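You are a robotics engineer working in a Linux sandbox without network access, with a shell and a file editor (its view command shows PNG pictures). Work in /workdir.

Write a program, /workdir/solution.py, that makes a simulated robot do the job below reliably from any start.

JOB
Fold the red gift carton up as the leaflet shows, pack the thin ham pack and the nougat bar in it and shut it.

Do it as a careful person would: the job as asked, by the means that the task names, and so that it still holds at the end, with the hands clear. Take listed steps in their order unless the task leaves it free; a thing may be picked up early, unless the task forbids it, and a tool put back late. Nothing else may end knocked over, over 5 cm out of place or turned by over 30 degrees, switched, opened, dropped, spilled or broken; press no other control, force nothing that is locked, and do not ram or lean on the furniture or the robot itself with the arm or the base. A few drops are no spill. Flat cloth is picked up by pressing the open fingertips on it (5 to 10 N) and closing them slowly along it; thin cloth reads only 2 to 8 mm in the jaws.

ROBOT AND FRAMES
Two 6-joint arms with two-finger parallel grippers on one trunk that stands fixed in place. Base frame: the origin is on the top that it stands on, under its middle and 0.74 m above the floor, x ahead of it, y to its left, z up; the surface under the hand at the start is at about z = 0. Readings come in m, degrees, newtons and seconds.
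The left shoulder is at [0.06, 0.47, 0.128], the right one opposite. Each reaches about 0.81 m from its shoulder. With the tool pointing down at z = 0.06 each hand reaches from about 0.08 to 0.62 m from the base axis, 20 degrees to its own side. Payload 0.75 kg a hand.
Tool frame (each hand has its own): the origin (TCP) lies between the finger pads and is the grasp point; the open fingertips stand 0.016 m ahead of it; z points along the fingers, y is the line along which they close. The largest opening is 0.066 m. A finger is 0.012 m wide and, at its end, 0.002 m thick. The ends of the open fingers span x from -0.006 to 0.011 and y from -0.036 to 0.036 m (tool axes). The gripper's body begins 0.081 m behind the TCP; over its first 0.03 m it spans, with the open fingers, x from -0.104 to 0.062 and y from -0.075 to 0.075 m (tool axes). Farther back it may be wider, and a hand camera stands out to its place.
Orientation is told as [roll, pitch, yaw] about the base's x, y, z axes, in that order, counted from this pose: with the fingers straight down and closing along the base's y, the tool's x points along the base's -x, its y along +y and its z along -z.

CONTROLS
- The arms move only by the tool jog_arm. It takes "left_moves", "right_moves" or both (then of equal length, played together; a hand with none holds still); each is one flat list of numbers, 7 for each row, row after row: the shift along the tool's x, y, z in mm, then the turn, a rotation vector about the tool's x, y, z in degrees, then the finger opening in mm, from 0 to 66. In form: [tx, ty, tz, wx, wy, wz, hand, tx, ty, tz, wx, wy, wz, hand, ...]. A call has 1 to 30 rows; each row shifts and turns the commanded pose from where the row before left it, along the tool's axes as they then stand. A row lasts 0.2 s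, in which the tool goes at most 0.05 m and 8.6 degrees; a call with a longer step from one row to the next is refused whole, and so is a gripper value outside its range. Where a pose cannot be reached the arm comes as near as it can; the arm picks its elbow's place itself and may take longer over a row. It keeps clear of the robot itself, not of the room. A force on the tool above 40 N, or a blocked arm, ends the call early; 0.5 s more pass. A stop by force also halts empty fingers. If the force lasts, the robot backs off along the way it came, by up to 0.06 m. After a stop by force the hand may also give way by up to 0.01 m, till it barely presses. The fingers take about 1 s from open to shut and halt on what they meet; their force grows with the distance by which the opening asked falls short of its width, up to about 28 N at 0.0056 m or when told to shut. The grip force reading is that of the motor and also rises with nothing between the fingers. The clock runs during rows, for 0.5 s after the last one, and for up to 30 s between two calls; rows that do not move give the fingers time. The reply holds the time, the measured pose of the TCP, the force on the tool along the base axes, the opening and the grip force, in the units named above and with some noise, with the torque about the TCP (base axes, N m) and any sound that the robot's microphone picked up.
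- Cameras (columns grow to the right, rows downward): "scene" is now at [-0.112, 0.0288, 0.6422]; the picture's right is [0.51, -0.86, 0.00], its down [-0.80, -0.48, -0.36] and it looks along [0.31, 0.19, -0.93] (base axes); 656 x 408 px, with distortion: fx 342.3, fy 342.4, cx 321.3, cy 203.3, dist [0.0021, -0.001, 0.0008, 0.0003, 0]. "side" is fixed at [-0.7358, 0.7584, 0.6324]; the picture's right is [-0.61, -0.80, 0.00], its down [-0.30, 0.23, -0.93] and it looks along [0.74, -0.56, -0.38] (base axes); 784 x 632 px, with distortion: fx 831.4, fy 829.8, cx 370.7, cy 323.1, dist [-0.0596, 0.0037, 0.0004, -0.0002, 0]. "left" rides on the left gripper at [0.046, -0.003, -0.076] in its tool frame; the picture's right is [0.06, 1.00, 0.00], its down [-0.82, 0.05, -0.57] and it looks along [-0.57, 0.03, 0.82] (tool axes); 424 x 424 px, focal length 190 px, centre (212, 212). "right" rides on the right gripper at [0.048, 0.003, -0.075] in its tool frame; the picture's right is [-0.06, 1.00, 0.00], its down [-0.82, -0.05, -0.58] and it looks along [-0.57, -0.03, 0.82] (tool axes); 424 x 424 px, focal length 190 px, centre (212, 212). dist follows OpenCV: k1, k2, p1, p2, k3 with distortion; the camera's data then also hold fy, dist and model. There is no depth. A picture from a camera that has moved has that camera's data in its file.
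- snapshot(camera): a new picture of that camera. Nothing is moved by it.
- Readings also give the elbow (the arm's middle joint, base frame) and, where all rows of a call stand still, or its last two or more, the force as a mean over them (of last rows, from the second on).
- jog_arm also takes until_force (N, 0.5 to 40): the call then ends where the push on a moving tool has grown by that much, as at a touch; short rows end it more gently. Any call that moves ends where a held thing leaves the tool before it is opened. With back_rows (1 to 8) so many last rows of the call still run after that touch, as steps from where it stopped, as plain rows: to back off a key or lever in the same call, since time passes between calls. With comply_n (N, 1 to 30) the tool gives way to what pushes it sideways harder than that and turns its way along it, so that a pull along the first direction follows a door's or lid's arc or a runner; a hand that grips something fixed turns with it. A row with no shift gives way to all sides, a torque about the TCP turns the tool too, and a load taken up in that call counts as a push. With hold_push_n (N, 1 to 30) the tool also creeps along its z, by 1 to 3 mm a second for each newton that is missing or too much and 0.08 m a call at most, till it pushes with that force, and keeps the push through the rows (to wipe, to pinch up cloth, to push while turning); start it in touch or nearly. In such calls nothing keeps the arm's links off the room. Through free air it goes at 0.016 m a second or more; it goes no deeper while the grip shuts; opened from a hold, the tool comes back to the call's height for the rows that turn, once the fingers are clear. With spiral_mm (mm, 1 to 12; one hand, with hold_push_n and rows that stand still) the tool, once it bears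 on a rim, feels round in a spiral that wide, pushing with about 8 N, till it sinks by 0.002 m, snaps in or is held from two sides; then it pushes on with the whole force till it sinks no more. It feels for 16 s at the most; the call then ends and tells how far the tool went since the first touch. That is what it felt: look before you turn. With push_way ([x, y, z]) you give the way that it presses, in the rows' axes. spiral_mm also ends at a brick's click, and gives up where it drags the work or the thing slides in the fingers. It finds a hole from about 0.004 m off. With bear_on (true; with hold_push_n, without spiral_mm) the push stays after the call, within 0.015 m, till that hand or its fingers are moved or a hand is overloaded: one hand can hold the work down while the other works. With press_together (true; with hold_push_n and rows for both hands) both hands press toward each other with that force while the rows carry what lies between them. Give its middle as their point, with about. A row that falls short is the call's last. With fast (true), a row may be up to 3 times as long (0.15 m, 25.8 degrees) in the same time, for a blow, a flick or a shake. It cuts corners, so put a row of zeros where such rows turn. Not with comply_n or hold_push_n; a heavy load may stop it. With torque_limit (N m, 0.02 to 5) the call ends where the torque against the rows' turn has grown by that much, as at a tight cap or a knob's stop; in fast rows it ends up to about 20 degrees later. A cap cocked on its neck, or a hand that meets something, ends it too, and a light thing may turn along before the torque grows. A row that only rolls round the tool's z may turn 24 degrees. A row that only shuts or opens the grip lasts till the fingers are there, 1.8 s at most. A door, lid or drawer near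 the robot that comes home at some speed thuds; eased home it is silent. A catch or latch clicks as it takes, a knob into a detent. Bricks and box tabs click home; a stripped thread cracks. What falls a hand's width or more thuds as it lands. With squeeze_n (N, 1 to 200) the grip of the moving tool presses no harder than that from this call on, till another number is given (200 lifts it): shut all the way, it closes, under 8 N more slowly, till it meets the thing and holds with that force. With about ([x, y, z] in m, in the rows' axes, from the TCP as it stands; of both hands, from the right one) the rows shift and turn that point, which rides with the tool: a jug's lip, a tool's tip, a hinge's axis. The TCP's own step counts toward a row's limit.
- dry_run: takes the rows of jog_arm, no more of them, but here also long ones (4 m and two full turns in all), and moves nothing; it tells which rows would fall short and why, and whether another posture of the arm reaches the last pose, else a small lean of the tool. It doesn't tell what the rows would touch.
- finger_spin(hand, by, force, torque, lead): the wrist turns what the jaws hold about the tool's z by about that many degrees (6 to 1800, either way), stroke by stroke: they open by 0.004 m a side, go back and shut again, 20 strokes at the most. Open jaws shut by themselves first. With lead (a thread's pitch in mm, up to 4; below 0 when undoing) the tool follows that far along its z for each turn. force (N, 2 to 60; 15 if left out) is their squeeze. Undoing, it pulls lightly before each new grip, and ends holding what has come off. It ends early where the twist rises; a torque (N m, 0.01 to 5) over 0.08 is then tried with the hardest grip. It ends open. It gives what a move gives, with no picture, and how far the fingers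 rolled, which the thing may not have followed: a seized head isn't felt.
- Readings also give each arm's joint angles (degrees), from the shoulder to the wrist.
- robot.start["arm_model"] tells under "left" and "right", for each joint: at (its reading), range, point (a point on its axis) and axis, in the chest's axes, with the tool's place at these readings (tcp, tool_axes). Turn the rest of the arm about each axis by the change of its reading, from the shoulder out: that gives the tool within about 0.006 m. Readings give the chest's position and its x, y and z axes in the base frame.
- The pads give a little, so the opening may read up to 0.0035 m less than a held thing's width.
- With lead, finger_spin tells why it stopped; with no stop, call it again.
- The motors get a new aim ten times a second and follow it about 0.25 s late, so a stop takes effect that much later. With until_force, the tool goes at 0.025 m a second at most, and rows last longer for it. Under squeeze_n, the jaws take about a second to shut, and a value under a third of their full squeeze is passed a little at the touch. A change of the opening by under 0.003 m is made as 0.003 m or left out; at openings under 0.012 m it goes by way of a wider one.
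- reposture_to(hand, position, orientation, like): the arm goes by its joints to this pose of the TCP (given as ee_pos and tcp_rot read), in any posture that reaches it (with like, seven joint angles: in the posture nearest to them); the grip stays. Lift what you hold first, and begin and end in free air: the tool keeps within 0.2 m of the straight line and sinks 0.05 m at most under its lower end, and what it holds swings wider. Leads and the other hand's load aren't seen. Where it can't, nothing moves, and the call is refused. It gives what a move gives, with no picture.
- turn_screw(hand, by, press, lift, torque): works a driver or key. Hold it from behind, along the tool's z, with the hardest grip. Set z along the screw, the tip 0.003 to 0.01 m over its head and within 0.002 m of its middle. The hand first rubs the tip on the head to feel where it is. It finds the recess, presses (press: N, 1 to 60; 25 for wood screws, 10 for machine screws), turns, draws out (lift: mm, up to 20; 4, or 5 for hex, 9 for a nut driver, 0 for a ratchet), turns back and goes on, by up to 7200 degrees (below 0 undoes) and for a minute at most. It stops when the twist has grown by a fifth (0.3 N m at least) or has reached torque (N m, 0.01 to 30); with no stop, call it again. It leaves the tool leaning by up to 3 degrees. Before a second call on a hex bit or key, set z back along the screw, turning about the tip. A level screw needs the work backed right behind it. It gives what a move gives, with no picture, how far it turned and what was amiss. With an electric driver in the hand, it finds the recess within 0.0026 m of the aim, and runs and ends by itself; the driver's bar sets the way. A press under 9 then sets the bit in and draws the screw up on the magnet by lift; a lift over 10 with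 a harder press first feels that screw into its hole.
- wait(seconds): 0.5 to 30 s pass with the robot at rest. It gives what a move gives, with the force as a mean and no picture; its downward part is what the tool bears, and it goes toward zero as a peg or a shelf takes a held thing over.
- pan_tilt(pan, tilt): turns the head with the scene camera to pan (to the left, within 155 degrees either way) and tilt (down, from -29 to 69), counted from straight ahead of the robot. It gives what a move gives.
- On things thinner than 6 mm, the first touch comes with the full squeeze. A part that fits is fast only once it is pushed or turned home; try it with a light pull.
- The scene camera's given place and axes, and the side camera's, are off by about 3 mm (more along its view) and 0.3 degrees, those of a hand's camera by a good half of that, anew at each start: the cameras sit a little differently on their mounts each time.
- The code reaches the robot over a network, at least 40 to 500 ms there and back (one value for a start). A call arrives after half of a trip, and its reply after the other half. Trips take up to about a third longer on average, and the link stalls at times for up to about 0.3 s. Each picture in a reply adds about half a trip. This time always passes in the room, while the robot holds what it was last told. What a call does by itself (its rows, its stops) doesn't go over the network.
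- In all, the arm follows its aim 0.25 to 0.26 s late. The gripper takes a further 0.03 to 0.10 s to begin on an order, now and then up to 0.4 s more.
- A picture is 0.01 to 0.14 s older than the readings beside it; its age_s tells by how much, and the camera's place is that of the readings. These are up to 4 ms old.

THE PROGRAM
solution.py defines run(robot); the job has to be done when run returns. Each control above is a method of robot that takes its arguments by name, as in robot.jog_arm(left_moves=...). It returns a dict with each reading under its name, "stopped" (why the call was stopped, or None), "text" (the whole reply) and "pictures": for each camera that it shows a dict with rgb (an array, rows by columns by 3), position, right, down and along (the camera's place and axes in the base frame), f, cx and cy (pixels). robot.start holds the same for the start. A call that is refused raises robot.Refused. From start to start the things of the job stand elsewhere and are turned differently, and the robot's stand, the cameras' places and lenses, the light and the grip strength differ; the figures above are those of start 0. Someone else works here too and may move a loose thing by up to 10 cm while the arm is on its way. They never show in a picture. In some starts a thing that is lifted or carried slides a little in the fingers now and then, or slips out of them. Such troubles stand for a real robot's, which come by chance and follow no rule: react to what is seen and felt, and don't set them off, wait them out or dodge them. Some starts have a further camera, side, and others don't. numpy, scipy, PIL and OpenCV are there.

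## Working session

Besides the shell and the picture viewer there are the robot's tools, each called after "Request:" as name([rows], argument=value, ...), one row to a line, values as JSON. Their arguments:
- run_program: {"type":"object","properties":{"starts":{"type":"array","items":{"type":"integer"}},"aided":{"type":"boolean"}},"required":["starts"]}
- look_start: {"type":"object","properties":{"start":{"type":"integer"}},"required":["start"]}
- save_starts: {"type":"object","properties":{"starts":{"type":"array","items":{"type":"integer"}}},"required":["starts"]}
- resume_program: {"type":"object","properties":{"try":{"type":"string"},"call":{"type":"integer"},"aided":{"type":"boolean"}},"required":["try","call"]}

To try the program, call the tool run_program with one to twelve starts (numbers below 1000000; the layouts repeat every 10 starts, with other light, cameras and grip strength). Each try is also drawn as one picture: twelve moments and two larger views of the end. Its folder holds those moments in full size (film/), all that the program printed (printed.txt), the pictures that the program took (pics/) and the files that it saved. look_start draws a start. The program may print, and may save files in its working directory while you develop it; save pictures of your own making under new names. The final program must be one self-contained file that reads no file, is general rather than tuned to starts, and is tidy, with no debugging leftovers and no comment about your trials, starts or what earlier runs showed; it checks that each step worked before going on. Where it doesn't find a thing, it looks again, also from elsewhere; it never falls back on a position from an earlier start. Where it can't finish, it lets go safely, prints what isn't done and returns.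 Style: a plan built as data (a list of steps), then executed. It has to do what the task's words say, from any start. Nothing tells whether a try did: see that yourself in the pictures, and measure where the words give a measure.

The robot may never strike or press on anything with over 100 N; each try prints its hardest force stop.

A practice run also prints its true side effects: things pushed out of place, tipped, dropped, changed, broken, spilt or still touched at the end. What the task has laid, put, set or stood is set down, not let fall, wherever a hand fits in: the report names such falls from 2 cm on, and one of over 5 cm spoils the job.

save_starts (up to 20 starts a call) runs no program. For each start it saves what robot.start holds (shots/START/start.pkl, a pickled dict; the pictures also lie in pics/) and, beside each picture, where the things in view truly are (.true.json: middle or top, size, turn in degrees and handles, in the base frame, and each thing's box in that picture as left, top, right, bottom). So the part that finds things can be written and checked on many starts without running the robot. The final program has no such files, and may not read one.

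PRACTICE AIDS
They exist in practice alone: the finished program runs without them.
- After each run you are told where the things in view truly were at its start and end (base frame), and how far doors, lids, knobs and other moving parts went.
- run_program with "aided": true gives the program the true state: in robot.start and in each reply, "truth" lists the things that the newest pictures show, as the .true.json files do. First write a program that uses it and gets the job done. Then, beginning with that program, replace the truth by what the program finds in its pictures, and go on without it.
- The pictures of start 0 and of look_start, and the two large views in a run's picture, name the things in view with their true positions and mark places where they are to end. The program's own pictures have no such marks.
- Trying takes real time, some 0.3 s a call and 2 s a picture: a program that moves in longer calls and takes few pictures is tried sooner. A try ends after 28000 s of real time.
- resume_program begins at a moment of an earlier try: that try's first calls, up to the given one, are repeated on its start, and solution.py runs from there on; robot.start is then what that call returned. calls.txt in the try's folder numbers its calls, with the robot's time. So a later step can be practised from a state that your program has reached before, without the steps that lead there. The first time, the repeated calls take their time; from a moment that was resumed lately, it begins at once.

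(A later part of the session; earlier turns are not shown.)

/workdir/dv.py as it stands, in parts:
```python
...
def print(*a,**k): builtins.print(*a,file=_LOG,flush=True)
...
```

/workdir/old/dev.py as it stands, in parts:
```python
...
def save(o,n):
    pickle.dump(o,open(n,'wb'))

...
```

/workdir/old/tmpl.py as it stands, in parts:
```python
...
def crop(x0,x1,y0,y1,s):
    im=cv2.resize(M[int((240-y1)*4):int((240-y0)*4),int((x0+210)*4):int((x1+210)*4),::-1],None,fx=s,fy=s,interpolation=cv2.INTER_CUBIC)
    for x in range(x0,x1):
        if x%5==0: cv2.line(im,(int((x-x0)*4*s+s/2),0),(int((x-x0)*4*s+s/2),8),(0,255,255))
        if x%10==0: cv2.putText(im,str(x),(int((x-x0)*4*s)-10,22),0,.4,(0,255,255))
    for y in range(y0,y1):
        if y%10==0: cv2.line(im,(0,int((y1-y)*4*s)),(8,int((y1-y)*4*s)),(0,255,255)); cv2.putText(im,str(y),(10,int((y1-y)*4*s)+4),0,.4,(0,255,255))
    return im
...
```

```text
truly, at the start (base frame, m): red gift carton middle [0.17, 0.224, 0.002], turned -43.0 degrees; thin ham pack middle [0.202, 0.451, 0.009], turned 166.0 degrees; red gift carton inside top [0.173, 0.227, 0.003], turned -43.0 degrees; nougat bar middle [0.043, -0.119, 0.008], turned -24.0 degrees; barrel lid middle [0.31, -0.405, 0.014], turned -90.0 degrees; sealing ring middle [0.31, -0.49, 0.005], turned -90.0 degrees; red gift carton tuck flap middle [0.309, 0.372, 0.002], turned to -0.0 degrees (shut 90.0, open 0.0); nozzle holder middle [0.312, -0.572, 0.016], turned -80.0 degrees; red gift carton lid middle [0.265, 0.325, 0.002], turned to -0.0 degrees (shut 90.0, open 0.0); red gift carton right lid wing middle [0.333, 0.261, 0.002], turned to 0.0 degrees (shut 90.0, open 0.0); round nozzle middle [0.215, -0.437, 0.029], turned -90.0 degrees; star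 nozzle middle [0.215, -0.502, 0.029], turned -90.0 degrees; red gift carton left lid wing middle [0.197, 0.388, 0.002], turned to 0.0 degrees (shut 90.0, open 0.0); red gift carton back wall middle [0.218, 0.275, 0.002], turned to -0.0 degrees (shut 90.0, open 0.0); nozzle block middle [0.215, -0.532, 0.027], turned -90.0 degrees; red gift carton right back ear middle [0.29, 0.204, 0.002], turned to 0.0 degrees (shut 90.0, open 0.0)
truly, at the end (base frame, m): red gift carton middle [0.3, -0.008, 0.002], turned -89.0 degrees; thin ham pack middle [0.303, -0.013, 0.012], turned 90.0 degrees; red gift carton inside top [0.304, -0.008, 0.003], turned -89.0 degrees; nougat bar middle [0.305, -0.009, 0.028], turned -90.0 degrees; barrel lid middle [0.31, -0.405, 0.014], turned -90.0 degrees; round nozzle middle [0.215, -0.437, 0.029], turned -90.0 degrees; sealing ring middle [0.31, -0.49, 0.005], turned -90.0 degrees; star nozzle middle [0.215, -0.502, 0.029], turned -90.0 degrees; nozzle block middle [0.215, -0.532, 0.027], turned -90.0 degrees; red gift carton right wall top middle [0.302, -0.091, 0.054], turned to 94.2 degrees (shut 90.0, open 0.0); nozzle holder middle [0.312, -0.572, 0.016], turned -80.0 degrees; flat nozzle middle [0.215, -0.567, 0.029], turned -90.0 degrees; red gift carton right outer wall middle [0.302, -0.094, 0.028], turned to 89.5 degrees (shut 90.0, open 0.0); red gift carton left wall top middle [0.299, 0.075, 0.054], turned to 93.6 degrees (shut 90.0, open 0.0); red gift carton right back ear middle [0.326, -0.09, 0.026], turned to 89.3 degrees (shut 90.0, open 0.0); red gift carton right inner wall middle [0.302, -0.087, 0.028], turned to 85.0 degrees (shut 90.0, open 0.0)
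truly, parts that move: red gift carton tuck flap turns from 90 (shut) to 0 (open) degrees: -0 at the start, -3.8 to 117.6 on the way, 88 at the end; red gift carton lid turns from 90 (shut) to 0 (open) degrees: -0 at the start, -69.1 to 91.5 on the way, 91.5 at the end; red gift carton right lid wing turns from 90 (shut) to 0 (open) degrees: 0 at the start, 0 to 160.3 on the way, 93.8 at the end; red gift carton left lid wing turns from 90 (shut) to 0 (open) degrees: 0 at the start, 0 to 162.4 on the way, 95 at the end; red gift carton back wall turns from 90 (shut) to 0 (open) degrees: -0 at the start, -0 to 91.5 on the way, 91.4 at the end; red gift carton right back ear turns from 90 (shut) to 0 (open) degrees: 0 at the start, -1.1 to 172 on the way, 89.3 at the end; red gift carton left back ear turns from 90 (shut) to 0 (open) degrees: 0 at the start, -4.3 to 156.7 on the way, 89.3 at the end; red gift carton right outer wall turns from 90 (shut) to 0 (open) degrees: -0 at the start, -0 to 90.5 on the way, 89.5 at the end
The carton is folded, packed and shut.

start 173: the program ran to its end; ended at 1148 s after 476 calls; force stops 0; side effects: none; picture: runs/088_start173/film.png
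truly, at the start (base frame, m): red gift carton middle [0.29, 0.275, 0.002], turned -149.0 degrees; thin ham pack middle [0.205, 0.503, 0.009], turned -162.0 degrees; red gift carton inside top [0.292, 0.271, 0.003], turned -149.0 degrees; nougat bar middle [0.098, -0.103, 0.008], turned 176.0 degrees; red gift carton right lid wing middle [0.282, 0.108, 0.002], turned to 0.0 degrees (shut 90.0, open 0.0); red gift carton tuck flap middle [0.395, 0.101, 0.002], turned to -0.0 degrees (shut 90.0, open 0.0); red gift carton right back ear middle [0.239, 0.164, 0.002], turned to 0.0 degrees (shut 90.0, open 0.0); red gift carton lid middle [0.362, 0.156, 0.002], turned to -0.0 degrees (shut 90.0, open 0.0); red gift carton back wall middle [0.326, 0.215, 0.002], turned to -0.0 degrees (shut 90.0, open 0.0); red gift carton right wall top middle [0.168, 0.201, 0.002], turned to -0.0 degrees (shut 90.0, open 0.0); red gift carton right outer wall middle [0.194, 0.216, 0.002], turned to -0.0 degrees (shut 90.0, open 0.0); red gift carton right inner wall middle [0.143, 0.186, 0.002], turned to -0.0 degrees (shut 90.0, open 0.0); red gift carton left front ear middle [0.341, 0.385, 0.002], turned to -0.0 degrees (shut 90.0, open 0.0); red gift carton left lid wing middle [0.441, 0.205, 0.002], turned to 0.0 degrees (shut 90.0, open 0.0); red gift carton front wall middle [0.254, 0.334, 0.002], turned to 0.0 degrees (shut 90.0, open 0.0); red gift carton left outer wall middle [0.386, 0.333, 0.002], turned to -0.0 degrees (shut 90.0, open 0.0)
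truly, at the end (base frame, m): red gift carton middle [0.32, -0.013, 0.002], turned -86.0 degrees; thin ham pack middle [0.323, -0.019, 0.012], turned 93.0 degrees; red gift carton inside top [0.324, -0.013, 0.003], turned -86.0 degrees; nougat bar middle [0.322, -0.015, 0.028], turned -86.0 degrees; barrel lid middle [0.31, -0.405, 0.014], turned -90.0 degrees; round nozzle middle [0.215, -0.438, 0.029], turned -90.0 degrees; sealing ring middle [0.31, -0.49, 0.005], turned -90.0 degrees; star nozzle middle [0.215, -0.503, 0.029], turned -90.0 degrees; red gift carton right wall top middle [0.325, -0.096, 0.054], turned to 93.3 degrees (shut 90.0, open 0.0); nozzle block middle [0.215, -0.533, 0.027], turned -90.0 degrees; nozzle holder middle [0.312, -0.572, 0.016], turned -80.0 degrees; red gift carton right outer wall middle [0.325, -0.099, 0.028], turned to 89.5 degrees (shut 90.0, open 0.0); red gift carton right front ear middle [0.3, -0.098, 0.027], turned to 89.3 degrees (shut 90.0, open 0.0); flat nozzle middle [0.215, -0.568, 0.029], turned -90.0 degrees; red gift carton right inner wall middle [0.325, -0.092, 0.028], turned to 85.9 degrees (shut 90.0, open 0.0); red gift carton right back ear middle [0.349, -0.094, 0.026], turned to 89.3 degrees (shut 90.0, open 0.0)
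truly, parts that move: red gift carton right lid wing turns from 90 (shut) to 0 (open) degrees: 0 at the start, 0 to 157.8 on the way, 91.9 at the end; red gift carton tuck flap turns from 90 (shut) to 0 (open) degrees: -0 at the start, -4.6 to 117.7 on the way, 88 at the end; red gift carton right back ear turns from 90 (shut) to 0 (open) degrees: 0 at the start, -1.1 to 155.3 on the way, 89.3 at the end; red gift carton lid turns from 90 (shut) to 0 (open) degrees: -0 at the start, -67.9 to 91.5 on the way, 91.5 at the end; red gift carton back wall turns from 90 (shut) to 0 (open) degrees: -0 at the start, -0.1 to 91.5 on the way, 91.4 at the end; red gift carton right wall top turns from 90 (shut) to 0 (open) degrees: -0 at the start, -0 to 95.2 on the way, 93.3 at the end; red gift carton right outer wall turns from 90 (shut) to 0 (open) degrees: -0 at the start, -0 to 90.5 on the way, 89.5 at the end; red gift carton right inner wall turns from 90 (shut) to 0 (open) degrees: -0 at the start, -1.5 to 109.7 on the way, 85.9 at the end
The carton is folded, packed and shut.

start 174: the program ran to its end; ended at 1258 s after 516 calls; force stops 0; side effects: none; picture: runs/088_start174/film.png
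truly, at the start (base frame, m): red gift carton middle [0.231, 0.181, 0.002], turned 82.0 degrees; thin ham pack middle [0.265, 0.525, 0.009], turned -87.0 degrees; red gift carton inside top [0.227, 0.181, 0.003], turned 82.0 degrees; nougat bar middle [0.285, -0.136, 0.008], turned -24.0 degrees; sealing ring middle [0.31, -0.49, 0.005], turned -90.0 degrees; barrel lid middle [0.31, -0.405, 0.014], turned -90.0 degrees; nozzle holder middle [0.312, -0.572, 0.016], turned -80.0 degrees; round nozzle middle [0.215, -0.437, 0.029], turned -90.0 degrees; star nozzle middle [0.215, -0.502, 0.029], turned -90.0 degrees; nozzle block middle [0.215, -0.532, 0.027], turned -90.0 degrees; flat nozzle middle [0.215, -0.567, 0.029], turned -90.0 degrees; red gift carton right inner wall middle [0.254, 0.351, 0.002], turned to -0.0 degrees (shut 90.0, open 0.0); red gift carton right wall top middle [0.25, 0.322, 0.002], turned to -0.0 degrees (shut 90.0, open 0.0); red gift carton right outer wall middle [0.246, 0.292, 0.002], turned to -0.0 degrees (shut 90.0, open 0.0); red gift carton right front ear middle [0.312, 0.272, 0.002], turned to -0.0 degrees (shut 90.0, open 0.0); red gift carton right back ear middle [0.177, 0.29, 0.002], turned to 0.0 degrees (shut 90.0, open 0.0)
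truly, at the end (base frame, m): red gift carton middle [0.306, -0.009, 0.002], turned -87.0 degrees; thin ham pack middle [0.309, -0.013, 0.012], turned 93.0 degrees; red gift carton inside top [0.31, -0.009, 0.003], turned -87.0 degrees; nougat bar middle [0.308, -0.008, 0.028], turned 93.0 degrees; barrel lid middle [0.31, -0.405, 0.014], turned -90.0 degrees; round nozzle middle [0.215, -0.437, 0.029], turned -90.0 degrees; sealing ring middle [0.31, -0.49, 0.005], turned -90.0 degrees; star nozzle middle [0.215, -0.502, 0.029], turned -90.0 degrees; nozzle block middle [0.215, -0.532, 0.027], turned -90.0 degrees; red gift carton right wall top middle [0.31, -0.092, 0.054], turned to 93.3 degrees (shut 90.0, open 0.0); nozzle holder middle [0.312, -0.572, 0.016], turned -80.0 degrees; flat nozzle middle [0.215, -0.567, 0.029], turned -90.0 degrees; red gift carton left wall top middle [0.301, 0.074, 0.054], turned to 93.1 degrees (shut 90.0, open 0.0); red gift carton right outer wall middle [0.311, -0.095, 0.028], turned to 89.5 degrees (shut 90.0, open 0.0); red gift carton right front ear middle [0.285, -0.093, 0.027], turned to 89.3 degrees (shut 90.0, open 0.0); red gift carton right inner wall middle [0.31, -0.088, 0.028], turned to 85.9 degrees (shut 90.0, open 0.0)
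truly, parts that move: red gift carton right inner wall turns from 90 (shut) to 0 (open) degrees: -0 at the start, -0 to 110 on the way, 85.9 at the end; red gift carton right wall top turns from 90 (shut) to 0 (open) degrees: -0 at the start, -0.1 to 94.9 on the way, 93.3 at the end; red gift carton right outer wall turns from 90 (shut) to 0 (open) degrees: -0 at the start, -0 to 90.6 on the way, 89.5 at the end; red gift carton right front ear turns from 90 (shut) to 0 (open) degrees: -0 at the start, -21.1 to 157.9 on the way, 89.3 at the end; red gift carton right back ear turns from 90 (shut) to 0 (open) degrees: 0 at the start, -1.1 to 156 on the way, 89.3 at the end; red gift carton front wall turns from 90 (shut) to 0 (open) degrees: 0 at the start, 0 to 143.7 on the way, 89 at the end; red gift carton right lid wing turns from 90 (shut) to 0 (open) degrees: 0 at the start, -0.1 to 162.7 on the way, 93.7 at the end; red gift carton back wall turns from 90 (shut) to 0 (open) degrees: -0 at the start, -0.1 to 91.5 on the way, 91.4 at the end
The carton is folded, packed and shut.

start 175: the program ran to its end; ended at 1097 s after 464 calls; force stops 0; side effects: none; picture: runs/088_start175/film.png
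truly, at the start (base frame, m): red gift carton middle [0.352, 0.146, 0.002], turned -37.0 degrees; thin ham pack middle [0.128, 0.218, 0.009], turned 68.0 degrees; red gift carton inside top [0.355, 0.149, 0.003], turned -37.0 degrees; nougat bar middle [0.291, -0.198, 0.008], turned 113.0 degrees; red gift carton front wall middle [0.31, 0.09, 0.002], turned to 0.0 degrees (shut 90.0, open 0.0); red gift carton right front ear middle [0.391, 0.03, 0.002], turned to -0.0 degrees (shut 90.0, open 0.0); red gift carton left lid wing middle [0.363, 0.312, 0.002], turned to 0.0 degrees (shut 90.0, open 0.0); red gift carton tuck flap middle [0.476, 0.307, 0.002], turned to -0.0 degrees (shut 90.0, open 0.0); red gift carton right outer wall middle [0.442, 0.077, 0.002], turned to -0.0 degrees (shut 90.0, open 0.0); red gift carton left front ear middle [0.231, 0.153, 0.002], turned to -0.0 degrees (shut 90.0, open 0.0); red gift carton lid middle [0.437, 0.255, 0.002], turned to -0.0 degrees (shut 90.0, open 0.0); red gift carton right wall top middle [0.465, 0.059, 0.002], turned to -0.0 degrees (shut 90.0, open 0.0); red gift carton left back ear middle [0.314, 0.261, 0.002], turned to 0.0 degrees (shut 90.0, open 0.0); red gift carton right inner wall middle [0.488, 0.041, 0.002], turned to -0.0 degrees (shut 90.0, open 0.0); red gift carton back wall middle [0.395, 0.201, 0.002], turned to -0.0 degrees (shut 90.0, open 0.0); red gift carton left outer wall middle [0.263, 0.214, 0.002], turned to -0.0 degrees (shut 90.0, open 0.0)
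truly, at the end (base frame, m): red gift carton middle [0.316, -0.017, 0.002], turned -84.0 degrees; thin ham pack middle [0.32, -0.021, 0.012], turned 96.0 degrees; red gift carton inside top [0.32, -0.017, 0.003], turned -84.0 degrees; nougat bar middle [0.32, -0.014, 0.028], turned 95.0 degrees; barrel lid middle [0.31, -0.505, 0.014], turned -90.0 degrees; red gift carton right wall top middle [0.324, -0.099, 0.054], turned to 92.7 degrees (shut 90.0, open 0.0); round nozzle middle [0.215, -0.538, 0.029], turned -90.0 degrees; red gift carton right outer wall middle [0.324, -0.103, 0.028], turned to 89.5 degrees (shut 90.0, open 0.0); red gift carton right front ear middle [0.298, -0.102, 0.027], turned to 89.3 degrees (shut 90.0, open 0.0); red gift carton right inner wall middle [0.323, -0.096, 0.029], turned to 86.5 degrees (shut 90.0, open 0.0); red gift carton right back ear middle [0.348, -0.097, 0.026], turned to 89.3 degrees (shut 90.0, open 0.0); red gift carton right lid wing middle [0.324, -0.089, 0.034], turned to 95.3 degrees (shut 90.0, open 0.0); red gift carton left wall top middle [0.308, 0.065, 0.054], turned to 93.4 degrees (shut 90.0, open 0.0); sealing ring middle [0.31, -0.59, 0.005], turned -90.0 degrees; red gift carton left outer wall middle [0.307, 0.069, 0.028], turned to 89.5 degrees (shut 90.0, open 0.0); red gift carton left back ear middle [0.332, 0.067, 0.026], turned to 89.3 degrees (shut 90.0, open 0.0)
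truly, parts that move: red gift carton front wall turns from 90 (shut) to 0 (open) degrees: 0 at the start, 0 to 145 on the way, 89 at the end; red gift carton right front ear turns from 90 (shut) to 0 (open) degrees: -0 at the start, -24.7 to 158.4 on the way, 89.3 at the end; red gift carton left lid wing turns from 90 (shut) to 0 (open) degrees: 0 at the start, -0.1 to 162.5 on the way, 94.5 at the end; red gift carton tuck flap turns from 90 (shut) to 0 (open) degrees: -0 at the start, -5.1 to 115.1 on the way, 88 at the end; red gift carton right outer wall turns from 90 (shut) to 0 (open) degrees: -0 at the start, -0 to 90.5 on the way, 89.5 at the end; red gift carton left front ear turns from 90 (shut) to 0 (open) degrees: -0 at the start, -24.7 to 154.6 on the way, 89.3 at the end; red gift carton lid turns from 90 (shut) to 0 (open) degrees: -0 at the start, -72.3 to 91.5 on the way, 91.5 at the end; red gift carton right wall top turns from 90 (shut) to 0 (open) degrees: -0 at the start, -0.1 to 94.7 on the way, 92.7 at the end
The carton is folded, packed and shut.
```

```bash
cd /workdir && ls runs/088_start164 runs/088_start164/film | head -40; python -c "
from PIL import Image
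im=Image.open('runs/088_start164/film.png');print(im.size)"
```

```text
runs/088_start164:
calls.txt
film
film.png
pics
printed.txt
solution.py

runs/088_start164/film:
00_0s.png
01_310s.png
02_647s.png
03_771s.png
04_912s.png
05_1029s.png
06_1106s.png
07_1158s.png
08_1226s.png
09_1263s.png
10_1310s.png
11_1378s.png
(1280, 1000)
```

View /workdir/runs/088_start164/film.png

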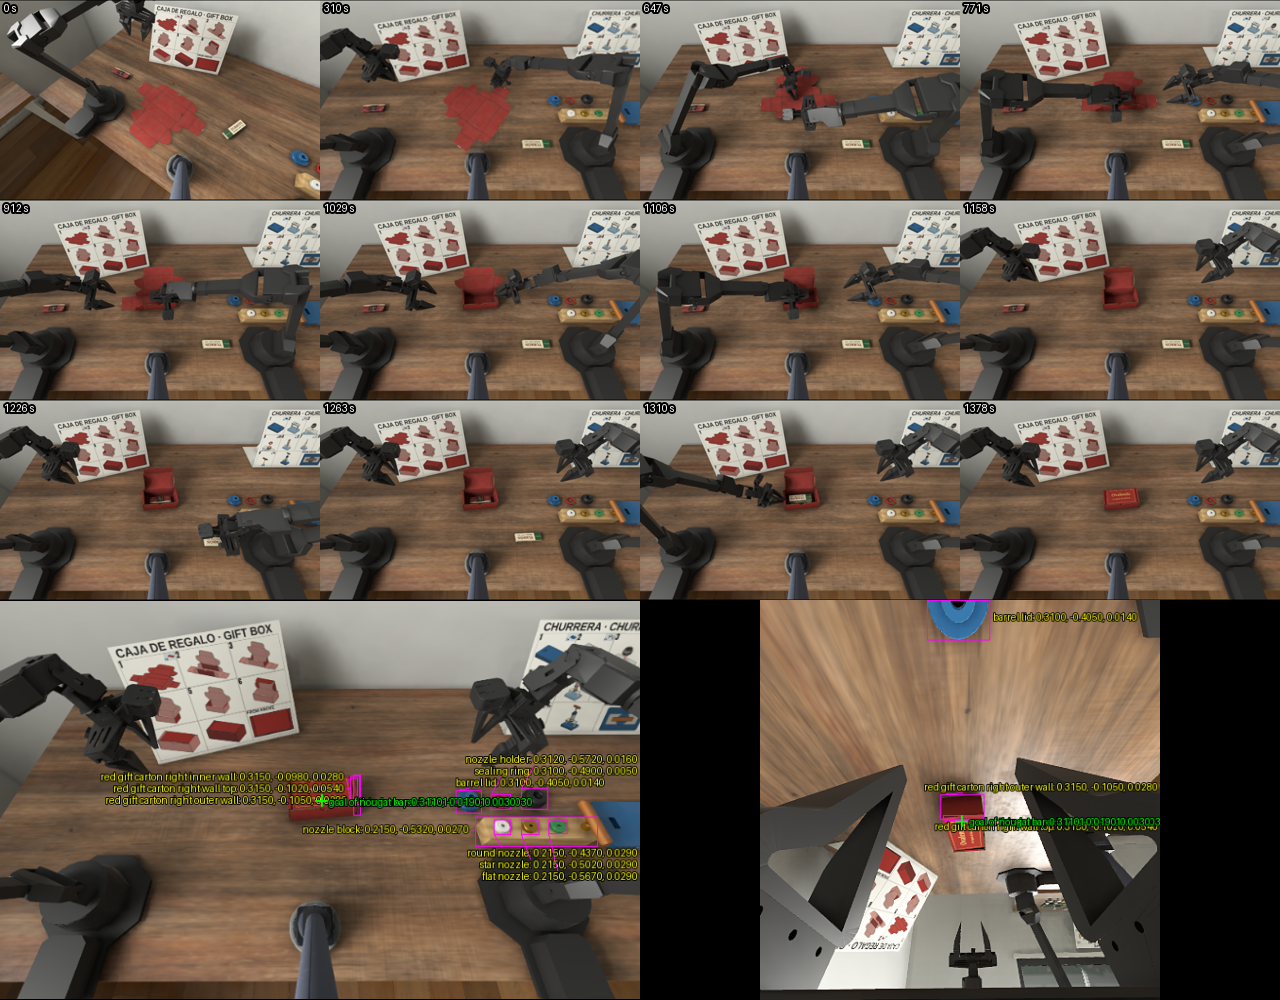

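```bash
cd /workdir && cat > endm.py <<'E'
import sys,glob,json,re
import numpy as np
from PIL import Image,ImageDraw
pre=sys.argv[1]
runs=sorted(glob.glob(f'runs/{pre}_start*'))
tiles=[]
for r in runs:
    f=sorted(glob.glob(r+'/film/*.png'))[-1]
    im=Image.open(f).convert('RGB')
    a=np.array(im).astype(float)
    red=(a[...,0]>1.9*a[...,1])&(a[...,0]>50)
    H,W=red.shape
    red[:int(H*.38)]=0; red[:,:int(W*.35)]=0; red[:,int(W*.65):]=0
    ys,xs=np.nonzero(red); cx,cy=np.median(xs),np.median(ys)
    t=im.crop((int(cx-55),int(cy-38),int(cx+55),int(cy+38))).resize((330,228),Image.LANCZOS)
    ImageDraw.Draw(t).text((3,3),r.split('start')[1],fill='yellow')
    tiles.append(t)
cols=4; rows=(len(tiles)+cols-1)//cols
m=Image.new('RGB',(330*cols,228*rows))
for i,t in enumerate(tiles): m.paste(t,(330*(i%cols),228*(i//cols)))
m.save('v/m.png')
E
python endm.py 088; ls runs/088_start164/pics | tail -5
```

```text
594_scene.png
595_left.json
595_left.png
596_right.json
596_right.png
```

View /workdir/v/m.png

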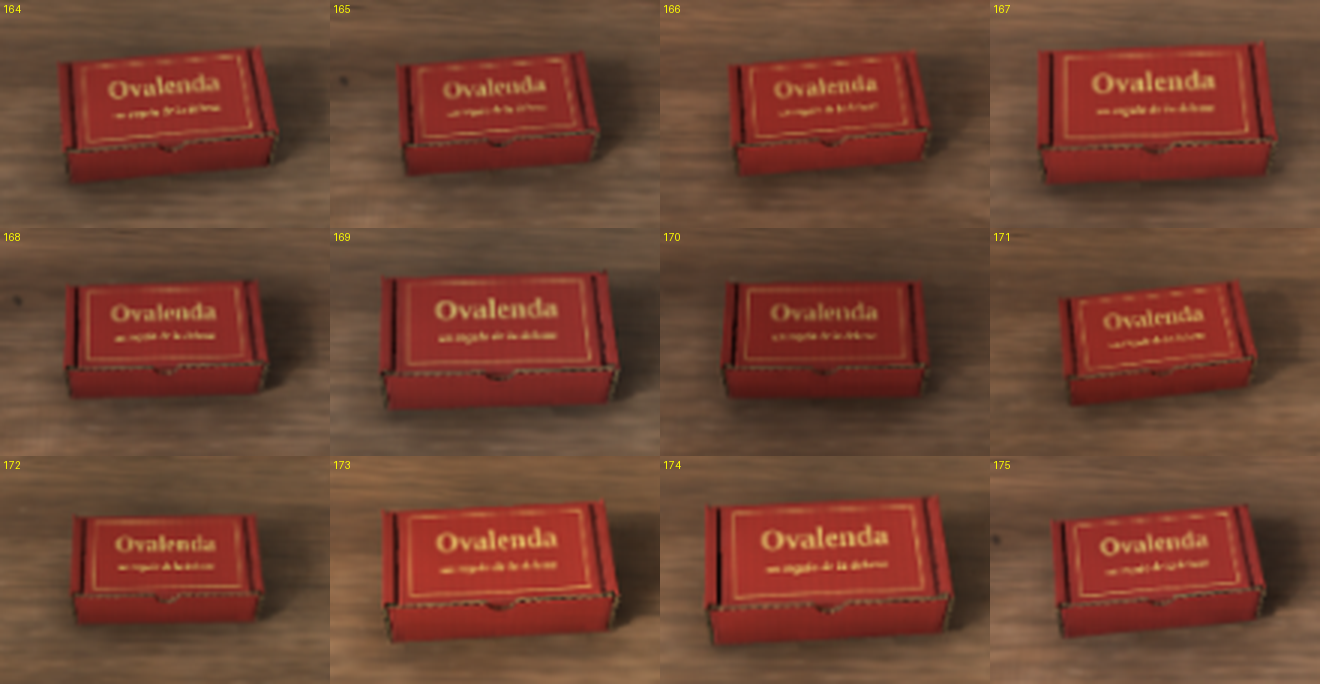

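```bash
cd /workdir && cat src/c_cell.py
```

```text
# ---------------------------------------------------------------- arms and cameras together

SCENE = "scene"
ALL_CAMERAS = (SCENE, LEFT, RIGHT)
WORK_PLACE = np.array([300.0, 0.0, -88.0])
LOOKOUTS = (((230, -40, 260), aim(0, 15, 0)), ((450, -20, 230), aim(-90, 5, -90)), ((250, -130, 240), aim(0)))


class Cell(Rig):
    """The arms, the cameras with their calibration, and what is known of the carton."""

    def __init__(self, robot):
        super().__init__(robot)
        self.mounts = {}
        for hand, arm in self.arms.items():
            tip, axes = arm.read_pose(robot.start)
            picture = Picture(robot.start["pictures"][hand])
            self.mounts[hand] = axes.T @ (picture.position - tip), axes.T @ picture.axes
        self.camera_errors = {camera: np.zeros(6) for camera in ALL_CAMERAS}
        self.gains = {camera: colour_gains(robot.start["pictures"][camera]) for camera in self.camera_errors}
        self.shape = None                   # the carton as it was last seen
        self.folds = {}                     # the angles that its hinges are taken to have
        self.locked = set()                 # the hinges that can move no more
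        self.holds = dict.fromkeys(SIDE)    # where each hand holds it down
        self.places = {}                    # where the goods were last seen

    def camera_pose(self, hand, q, error):
        tip, axes = forward(hand, q)
        offset, mount = self.mounts[hand]
        return tip + axes @ (offset + error[:3]), axes @ turn(*error[3:]) @ mount

    def picture(self, camera):
        """A new picture, with its camera where calibration puts it."""
        picture = Picture(self.robot.snapshot(camera=camera)["pictures"][camera], self.gains[camera])
        error = self.camera_errors[camera]
        if camera == SCENE:
            return picture.moved(error[:3], error[3:], picture.position)
        arm, (offset, mount) = self.arms[camera], self.mounts[camera]
        axes = picture.axes @ mount.T
        read = arm.read_joints(self.reading)
        joints = inverse(camera, picture.position - axes @ offset, axes)
        picture.joints = read if joints is None else joints
        picture.position, picture.axes = self.camera_pose(camera, picture.joints + arm.offset, error)
        return picture

    def guesses(self, picture, loose):
        """Shapes that the carton may have, the likeliest first, each with the hinges that may be at other angles."""
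        def all_loose(shape):
            return {**{hinge: shape[hinge] + np.arange(-100, 41, 10) for hinge in self.folds
                       if hinge not in self.locked}, **loose}

        shape = {**flat_blank(place_of(self.shape)), **self.folds}
        if shape["back"] < 30 and not any(spot and spot.on_floor for spot in self.holds.values()):
            shape.update(floor=shape["back"], back=0)       # it rests on the lid, with the floor in the air
        yield shape, loose
        yield shape, all_loose(shape)
        for undone in (0, 1 / 3, 2 / 3, 1):     # it may have been moved, and the last fold may not have held
            guess = {key: shape[key] + undone * (self.shape[key] - shape[key]) for key in shape}
            guess = find_carton(guess, picture, 150, 45)
            yield guess, loose
            yield guess, all_loose(guess)

    def look(self, loose=None, cameras=(SCENE,)):
        """Find the carton anew, and let waypoints count from it.

        Each hinge in `loose` may be at any of the angles given for it.
        """
        pictures, share, found = [self.picture(camera) for camera in cameras], 0, None
        for guess, hinges in self.guesses(pictures[0], loose or {}):
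            new_share, new = fit_carton(guess, pictures, hinges)
            if new_share > share + 0.05:
                share, found = new_share, new
            if share > GOOD_FIT:
                break
        if share < FAIR_FIT:
            share, found = fit_carton(find_carton(self.shape, pictures[0], 300, 180), pictures, loose or {})
            if share < GOOD_FIT:
                raise Failed("the carton isn't seen in the shape that it should have")
        self.shape = found
        self.use_carton_frame()
        return found

    def use_carton_frame(self):
        self.use_frame(place_of(self.shape), mirrored=True)

    def park(self, hand):
        """Take a hand that is in free air up and out to its own side."""
        self.use_frame(WORK_PLACE, mirrored=True)
        tip, _ = self.pose(hand)
        self.settle(hand, To((*tip[:2], max(tip[2], 110)), push=SLACK), To((340, 10, 190), aim(0, 15, 0), free=True))
        if self.shape:
            self.use_carton_frame()

    def survey(self):
        """Pictures of the whole table, one after another: the head's, then the hands' from above."""
        yield self.picture(SCENE)
        for hand in SIDE:
            for point, axes in LOOKOUTS:
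                self.use_frame(WORK_PLACE, mirrored=True)
                self.move(hand, To(point, axes, OPEN, free=True), To(seconds=0.4))
                picture = self.picture(hand)
                self.park(hand)
                yield picture


# ---------------------------------------------------------------- finding the blank, and calibration

# Views of the flat blank: the camera's side, the hand's lean, where it leans, the distance.
VIEWS = ((90, 25, -60, 240), (90, 20, 60, 240), (45, 40, -45, 230), (0, 35, 45, 250), (0, 50, 0, 270),
         (-60, 40, -45, 280), (-90, 55, 25, 260), (-110, 50, 0, 300), (-120, 25, -60, 300))
SIGHT = np.array([-0.28, 0.0, 0.96])    # the hand camera's best line of sight, in the tool's axes


def find_blank(cell, attempt):
    cell.robot.pan_tilt(pan=0, tilt=58)
    cell.anchor()
    for hand in SIDE:
        cell.park(hand)
    for picture in cell.survey():
        share, shape = fit_carton(find_carton(flat_blank((250, 0, 0)), picture, 400, 180), [picture], {})
        if share > FAIR_FIT:
            cell.shape = shape
            return
    raise Failed("the flat carton isn't seen")


def sight_blank(cell, hand, views, swing):
    """Joint angles, and the camera's place and axes in the blank's frame, for each view in reach."""
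    blank = flat_blank(place_of(cell.shape))
    middle = on_table(place_of(blank), MIDDLE)
    outward = SIDE[hand] * (SHOULDER[hand] + [200, 0, 0] - middle)
    cell.use_frame((*middle[:2], azimuth(outward) + swing), mirrored=True)
    sightings = []
    for camera, lean, toward, distance in views:
        axes = aim(camera, lean, toward)
        tip = [20, -10, 0] - axes @ (distance * SIGHT + cell.mounts[hand][0])
        wrist = cell.to_base(hand, tip - 215 * axes[:, 2], axes)[0]
        ways = To(tip, axes, OPEN, free=True), To(seconds=0.4)
        if wrist[0] > 480 or np.linalg.norm((wrist - SHOULDER[hand])[:2]) < 130 or not cell.can_move(hand, *ways):
            continue
        cell.move(hand, *ways)
        picture = cell.picture(hand)
        shape, points, share = fit(find_carton(blank, picture, 70, 10), [picture],
                                   dict(zip(CAMERA, (15, 15, 15, 4, 4, 4))), (20, 12, 7, 4, 2.5, 2))
        if points > 100 and share > 0.65:
            seen, rotation = corrected(picture, shape), turn(z=-shape["yaw"])
            sightings.append((picture.joints, rotation @ (seen.position - on_table(place_of(shape))),
                              rotation @ seen.axes))
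    cell.park(hand)
    return sightings


def calibrate(cell, attempt, views, least):
    """Find the joints' offsets and the cameras' errors from views of the flat blank."""
    before = place_of(cell.look())
    sightings = {hand: sight_blank(cell, hand, VIEWS if attempt else views, 15 * sin(90 * attempt)) for hand in SIDE}
    picture = cell.picture(SCENE)
    if max(apart(place_of(cell.look()), before)) > 2 or min(map(len, sightings.values())) < max(1, least - attempt):
        raise Failed("too few steady views of the blank")
    arm_spreads = [3, 3, 3, 3, 3, 3, 2, 2, 2, 0.2, 0.2, 0.2]
    spreads = np.array([4, 4, 0.5, *arm_spreads, *arm_spreads])

    def misses(steps):
        figures, found = steps * spreads, [steps]
        place = before + figures[:3]
        for hand, errors in zip(SIDE, figures[3:].reshape(2, 12)):
            for joints, position, axes in sightings[hand]:
                model_position, model_axes = cell.camera_pose(hand, joints + errors[:6], errors[6:])
                position, axes = on_table(place, position), turn(z=place[2]) @ axes
                found += [(position - model_position + (axes - model_axes) @ [0, -60, 170]) / 0.7,
                          turn_vector(axes @ model_axes.T) / 0.2]
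        return np.concatenate(found)

    result = least_squares(misses, np.zeros(len(spreads)), loss="soft_l1", f_scale=2)
    if np.median(np.abs(result.fun[len(spreads):])) > 2:
        raise Failed("the views of the blank don't agree")
    figures = result.x * spreads
    for hand, errors in zip(SIDE, figures[3:].reshape(2, 12)):
        arm = cell.arms[hand]
        arm.q, arm.offset, cell.camera_errors[hand] = arm.q + errors[:6] - arm.offset, errors[:6], errors[6:]
    cell.shape = flat_blank(before + figures[:3])
    shape, _, _ = fit(cell.shape, [picture], dict(zip(CAMERA, (3, 3, 4, 0.3, 0.3, 0.3))))
    cell.camera_errors[SCENE] = cell.camera_errors[SCENE] + [shape[key] for key in CAMERA]
    cell.use_carton_frame()
```

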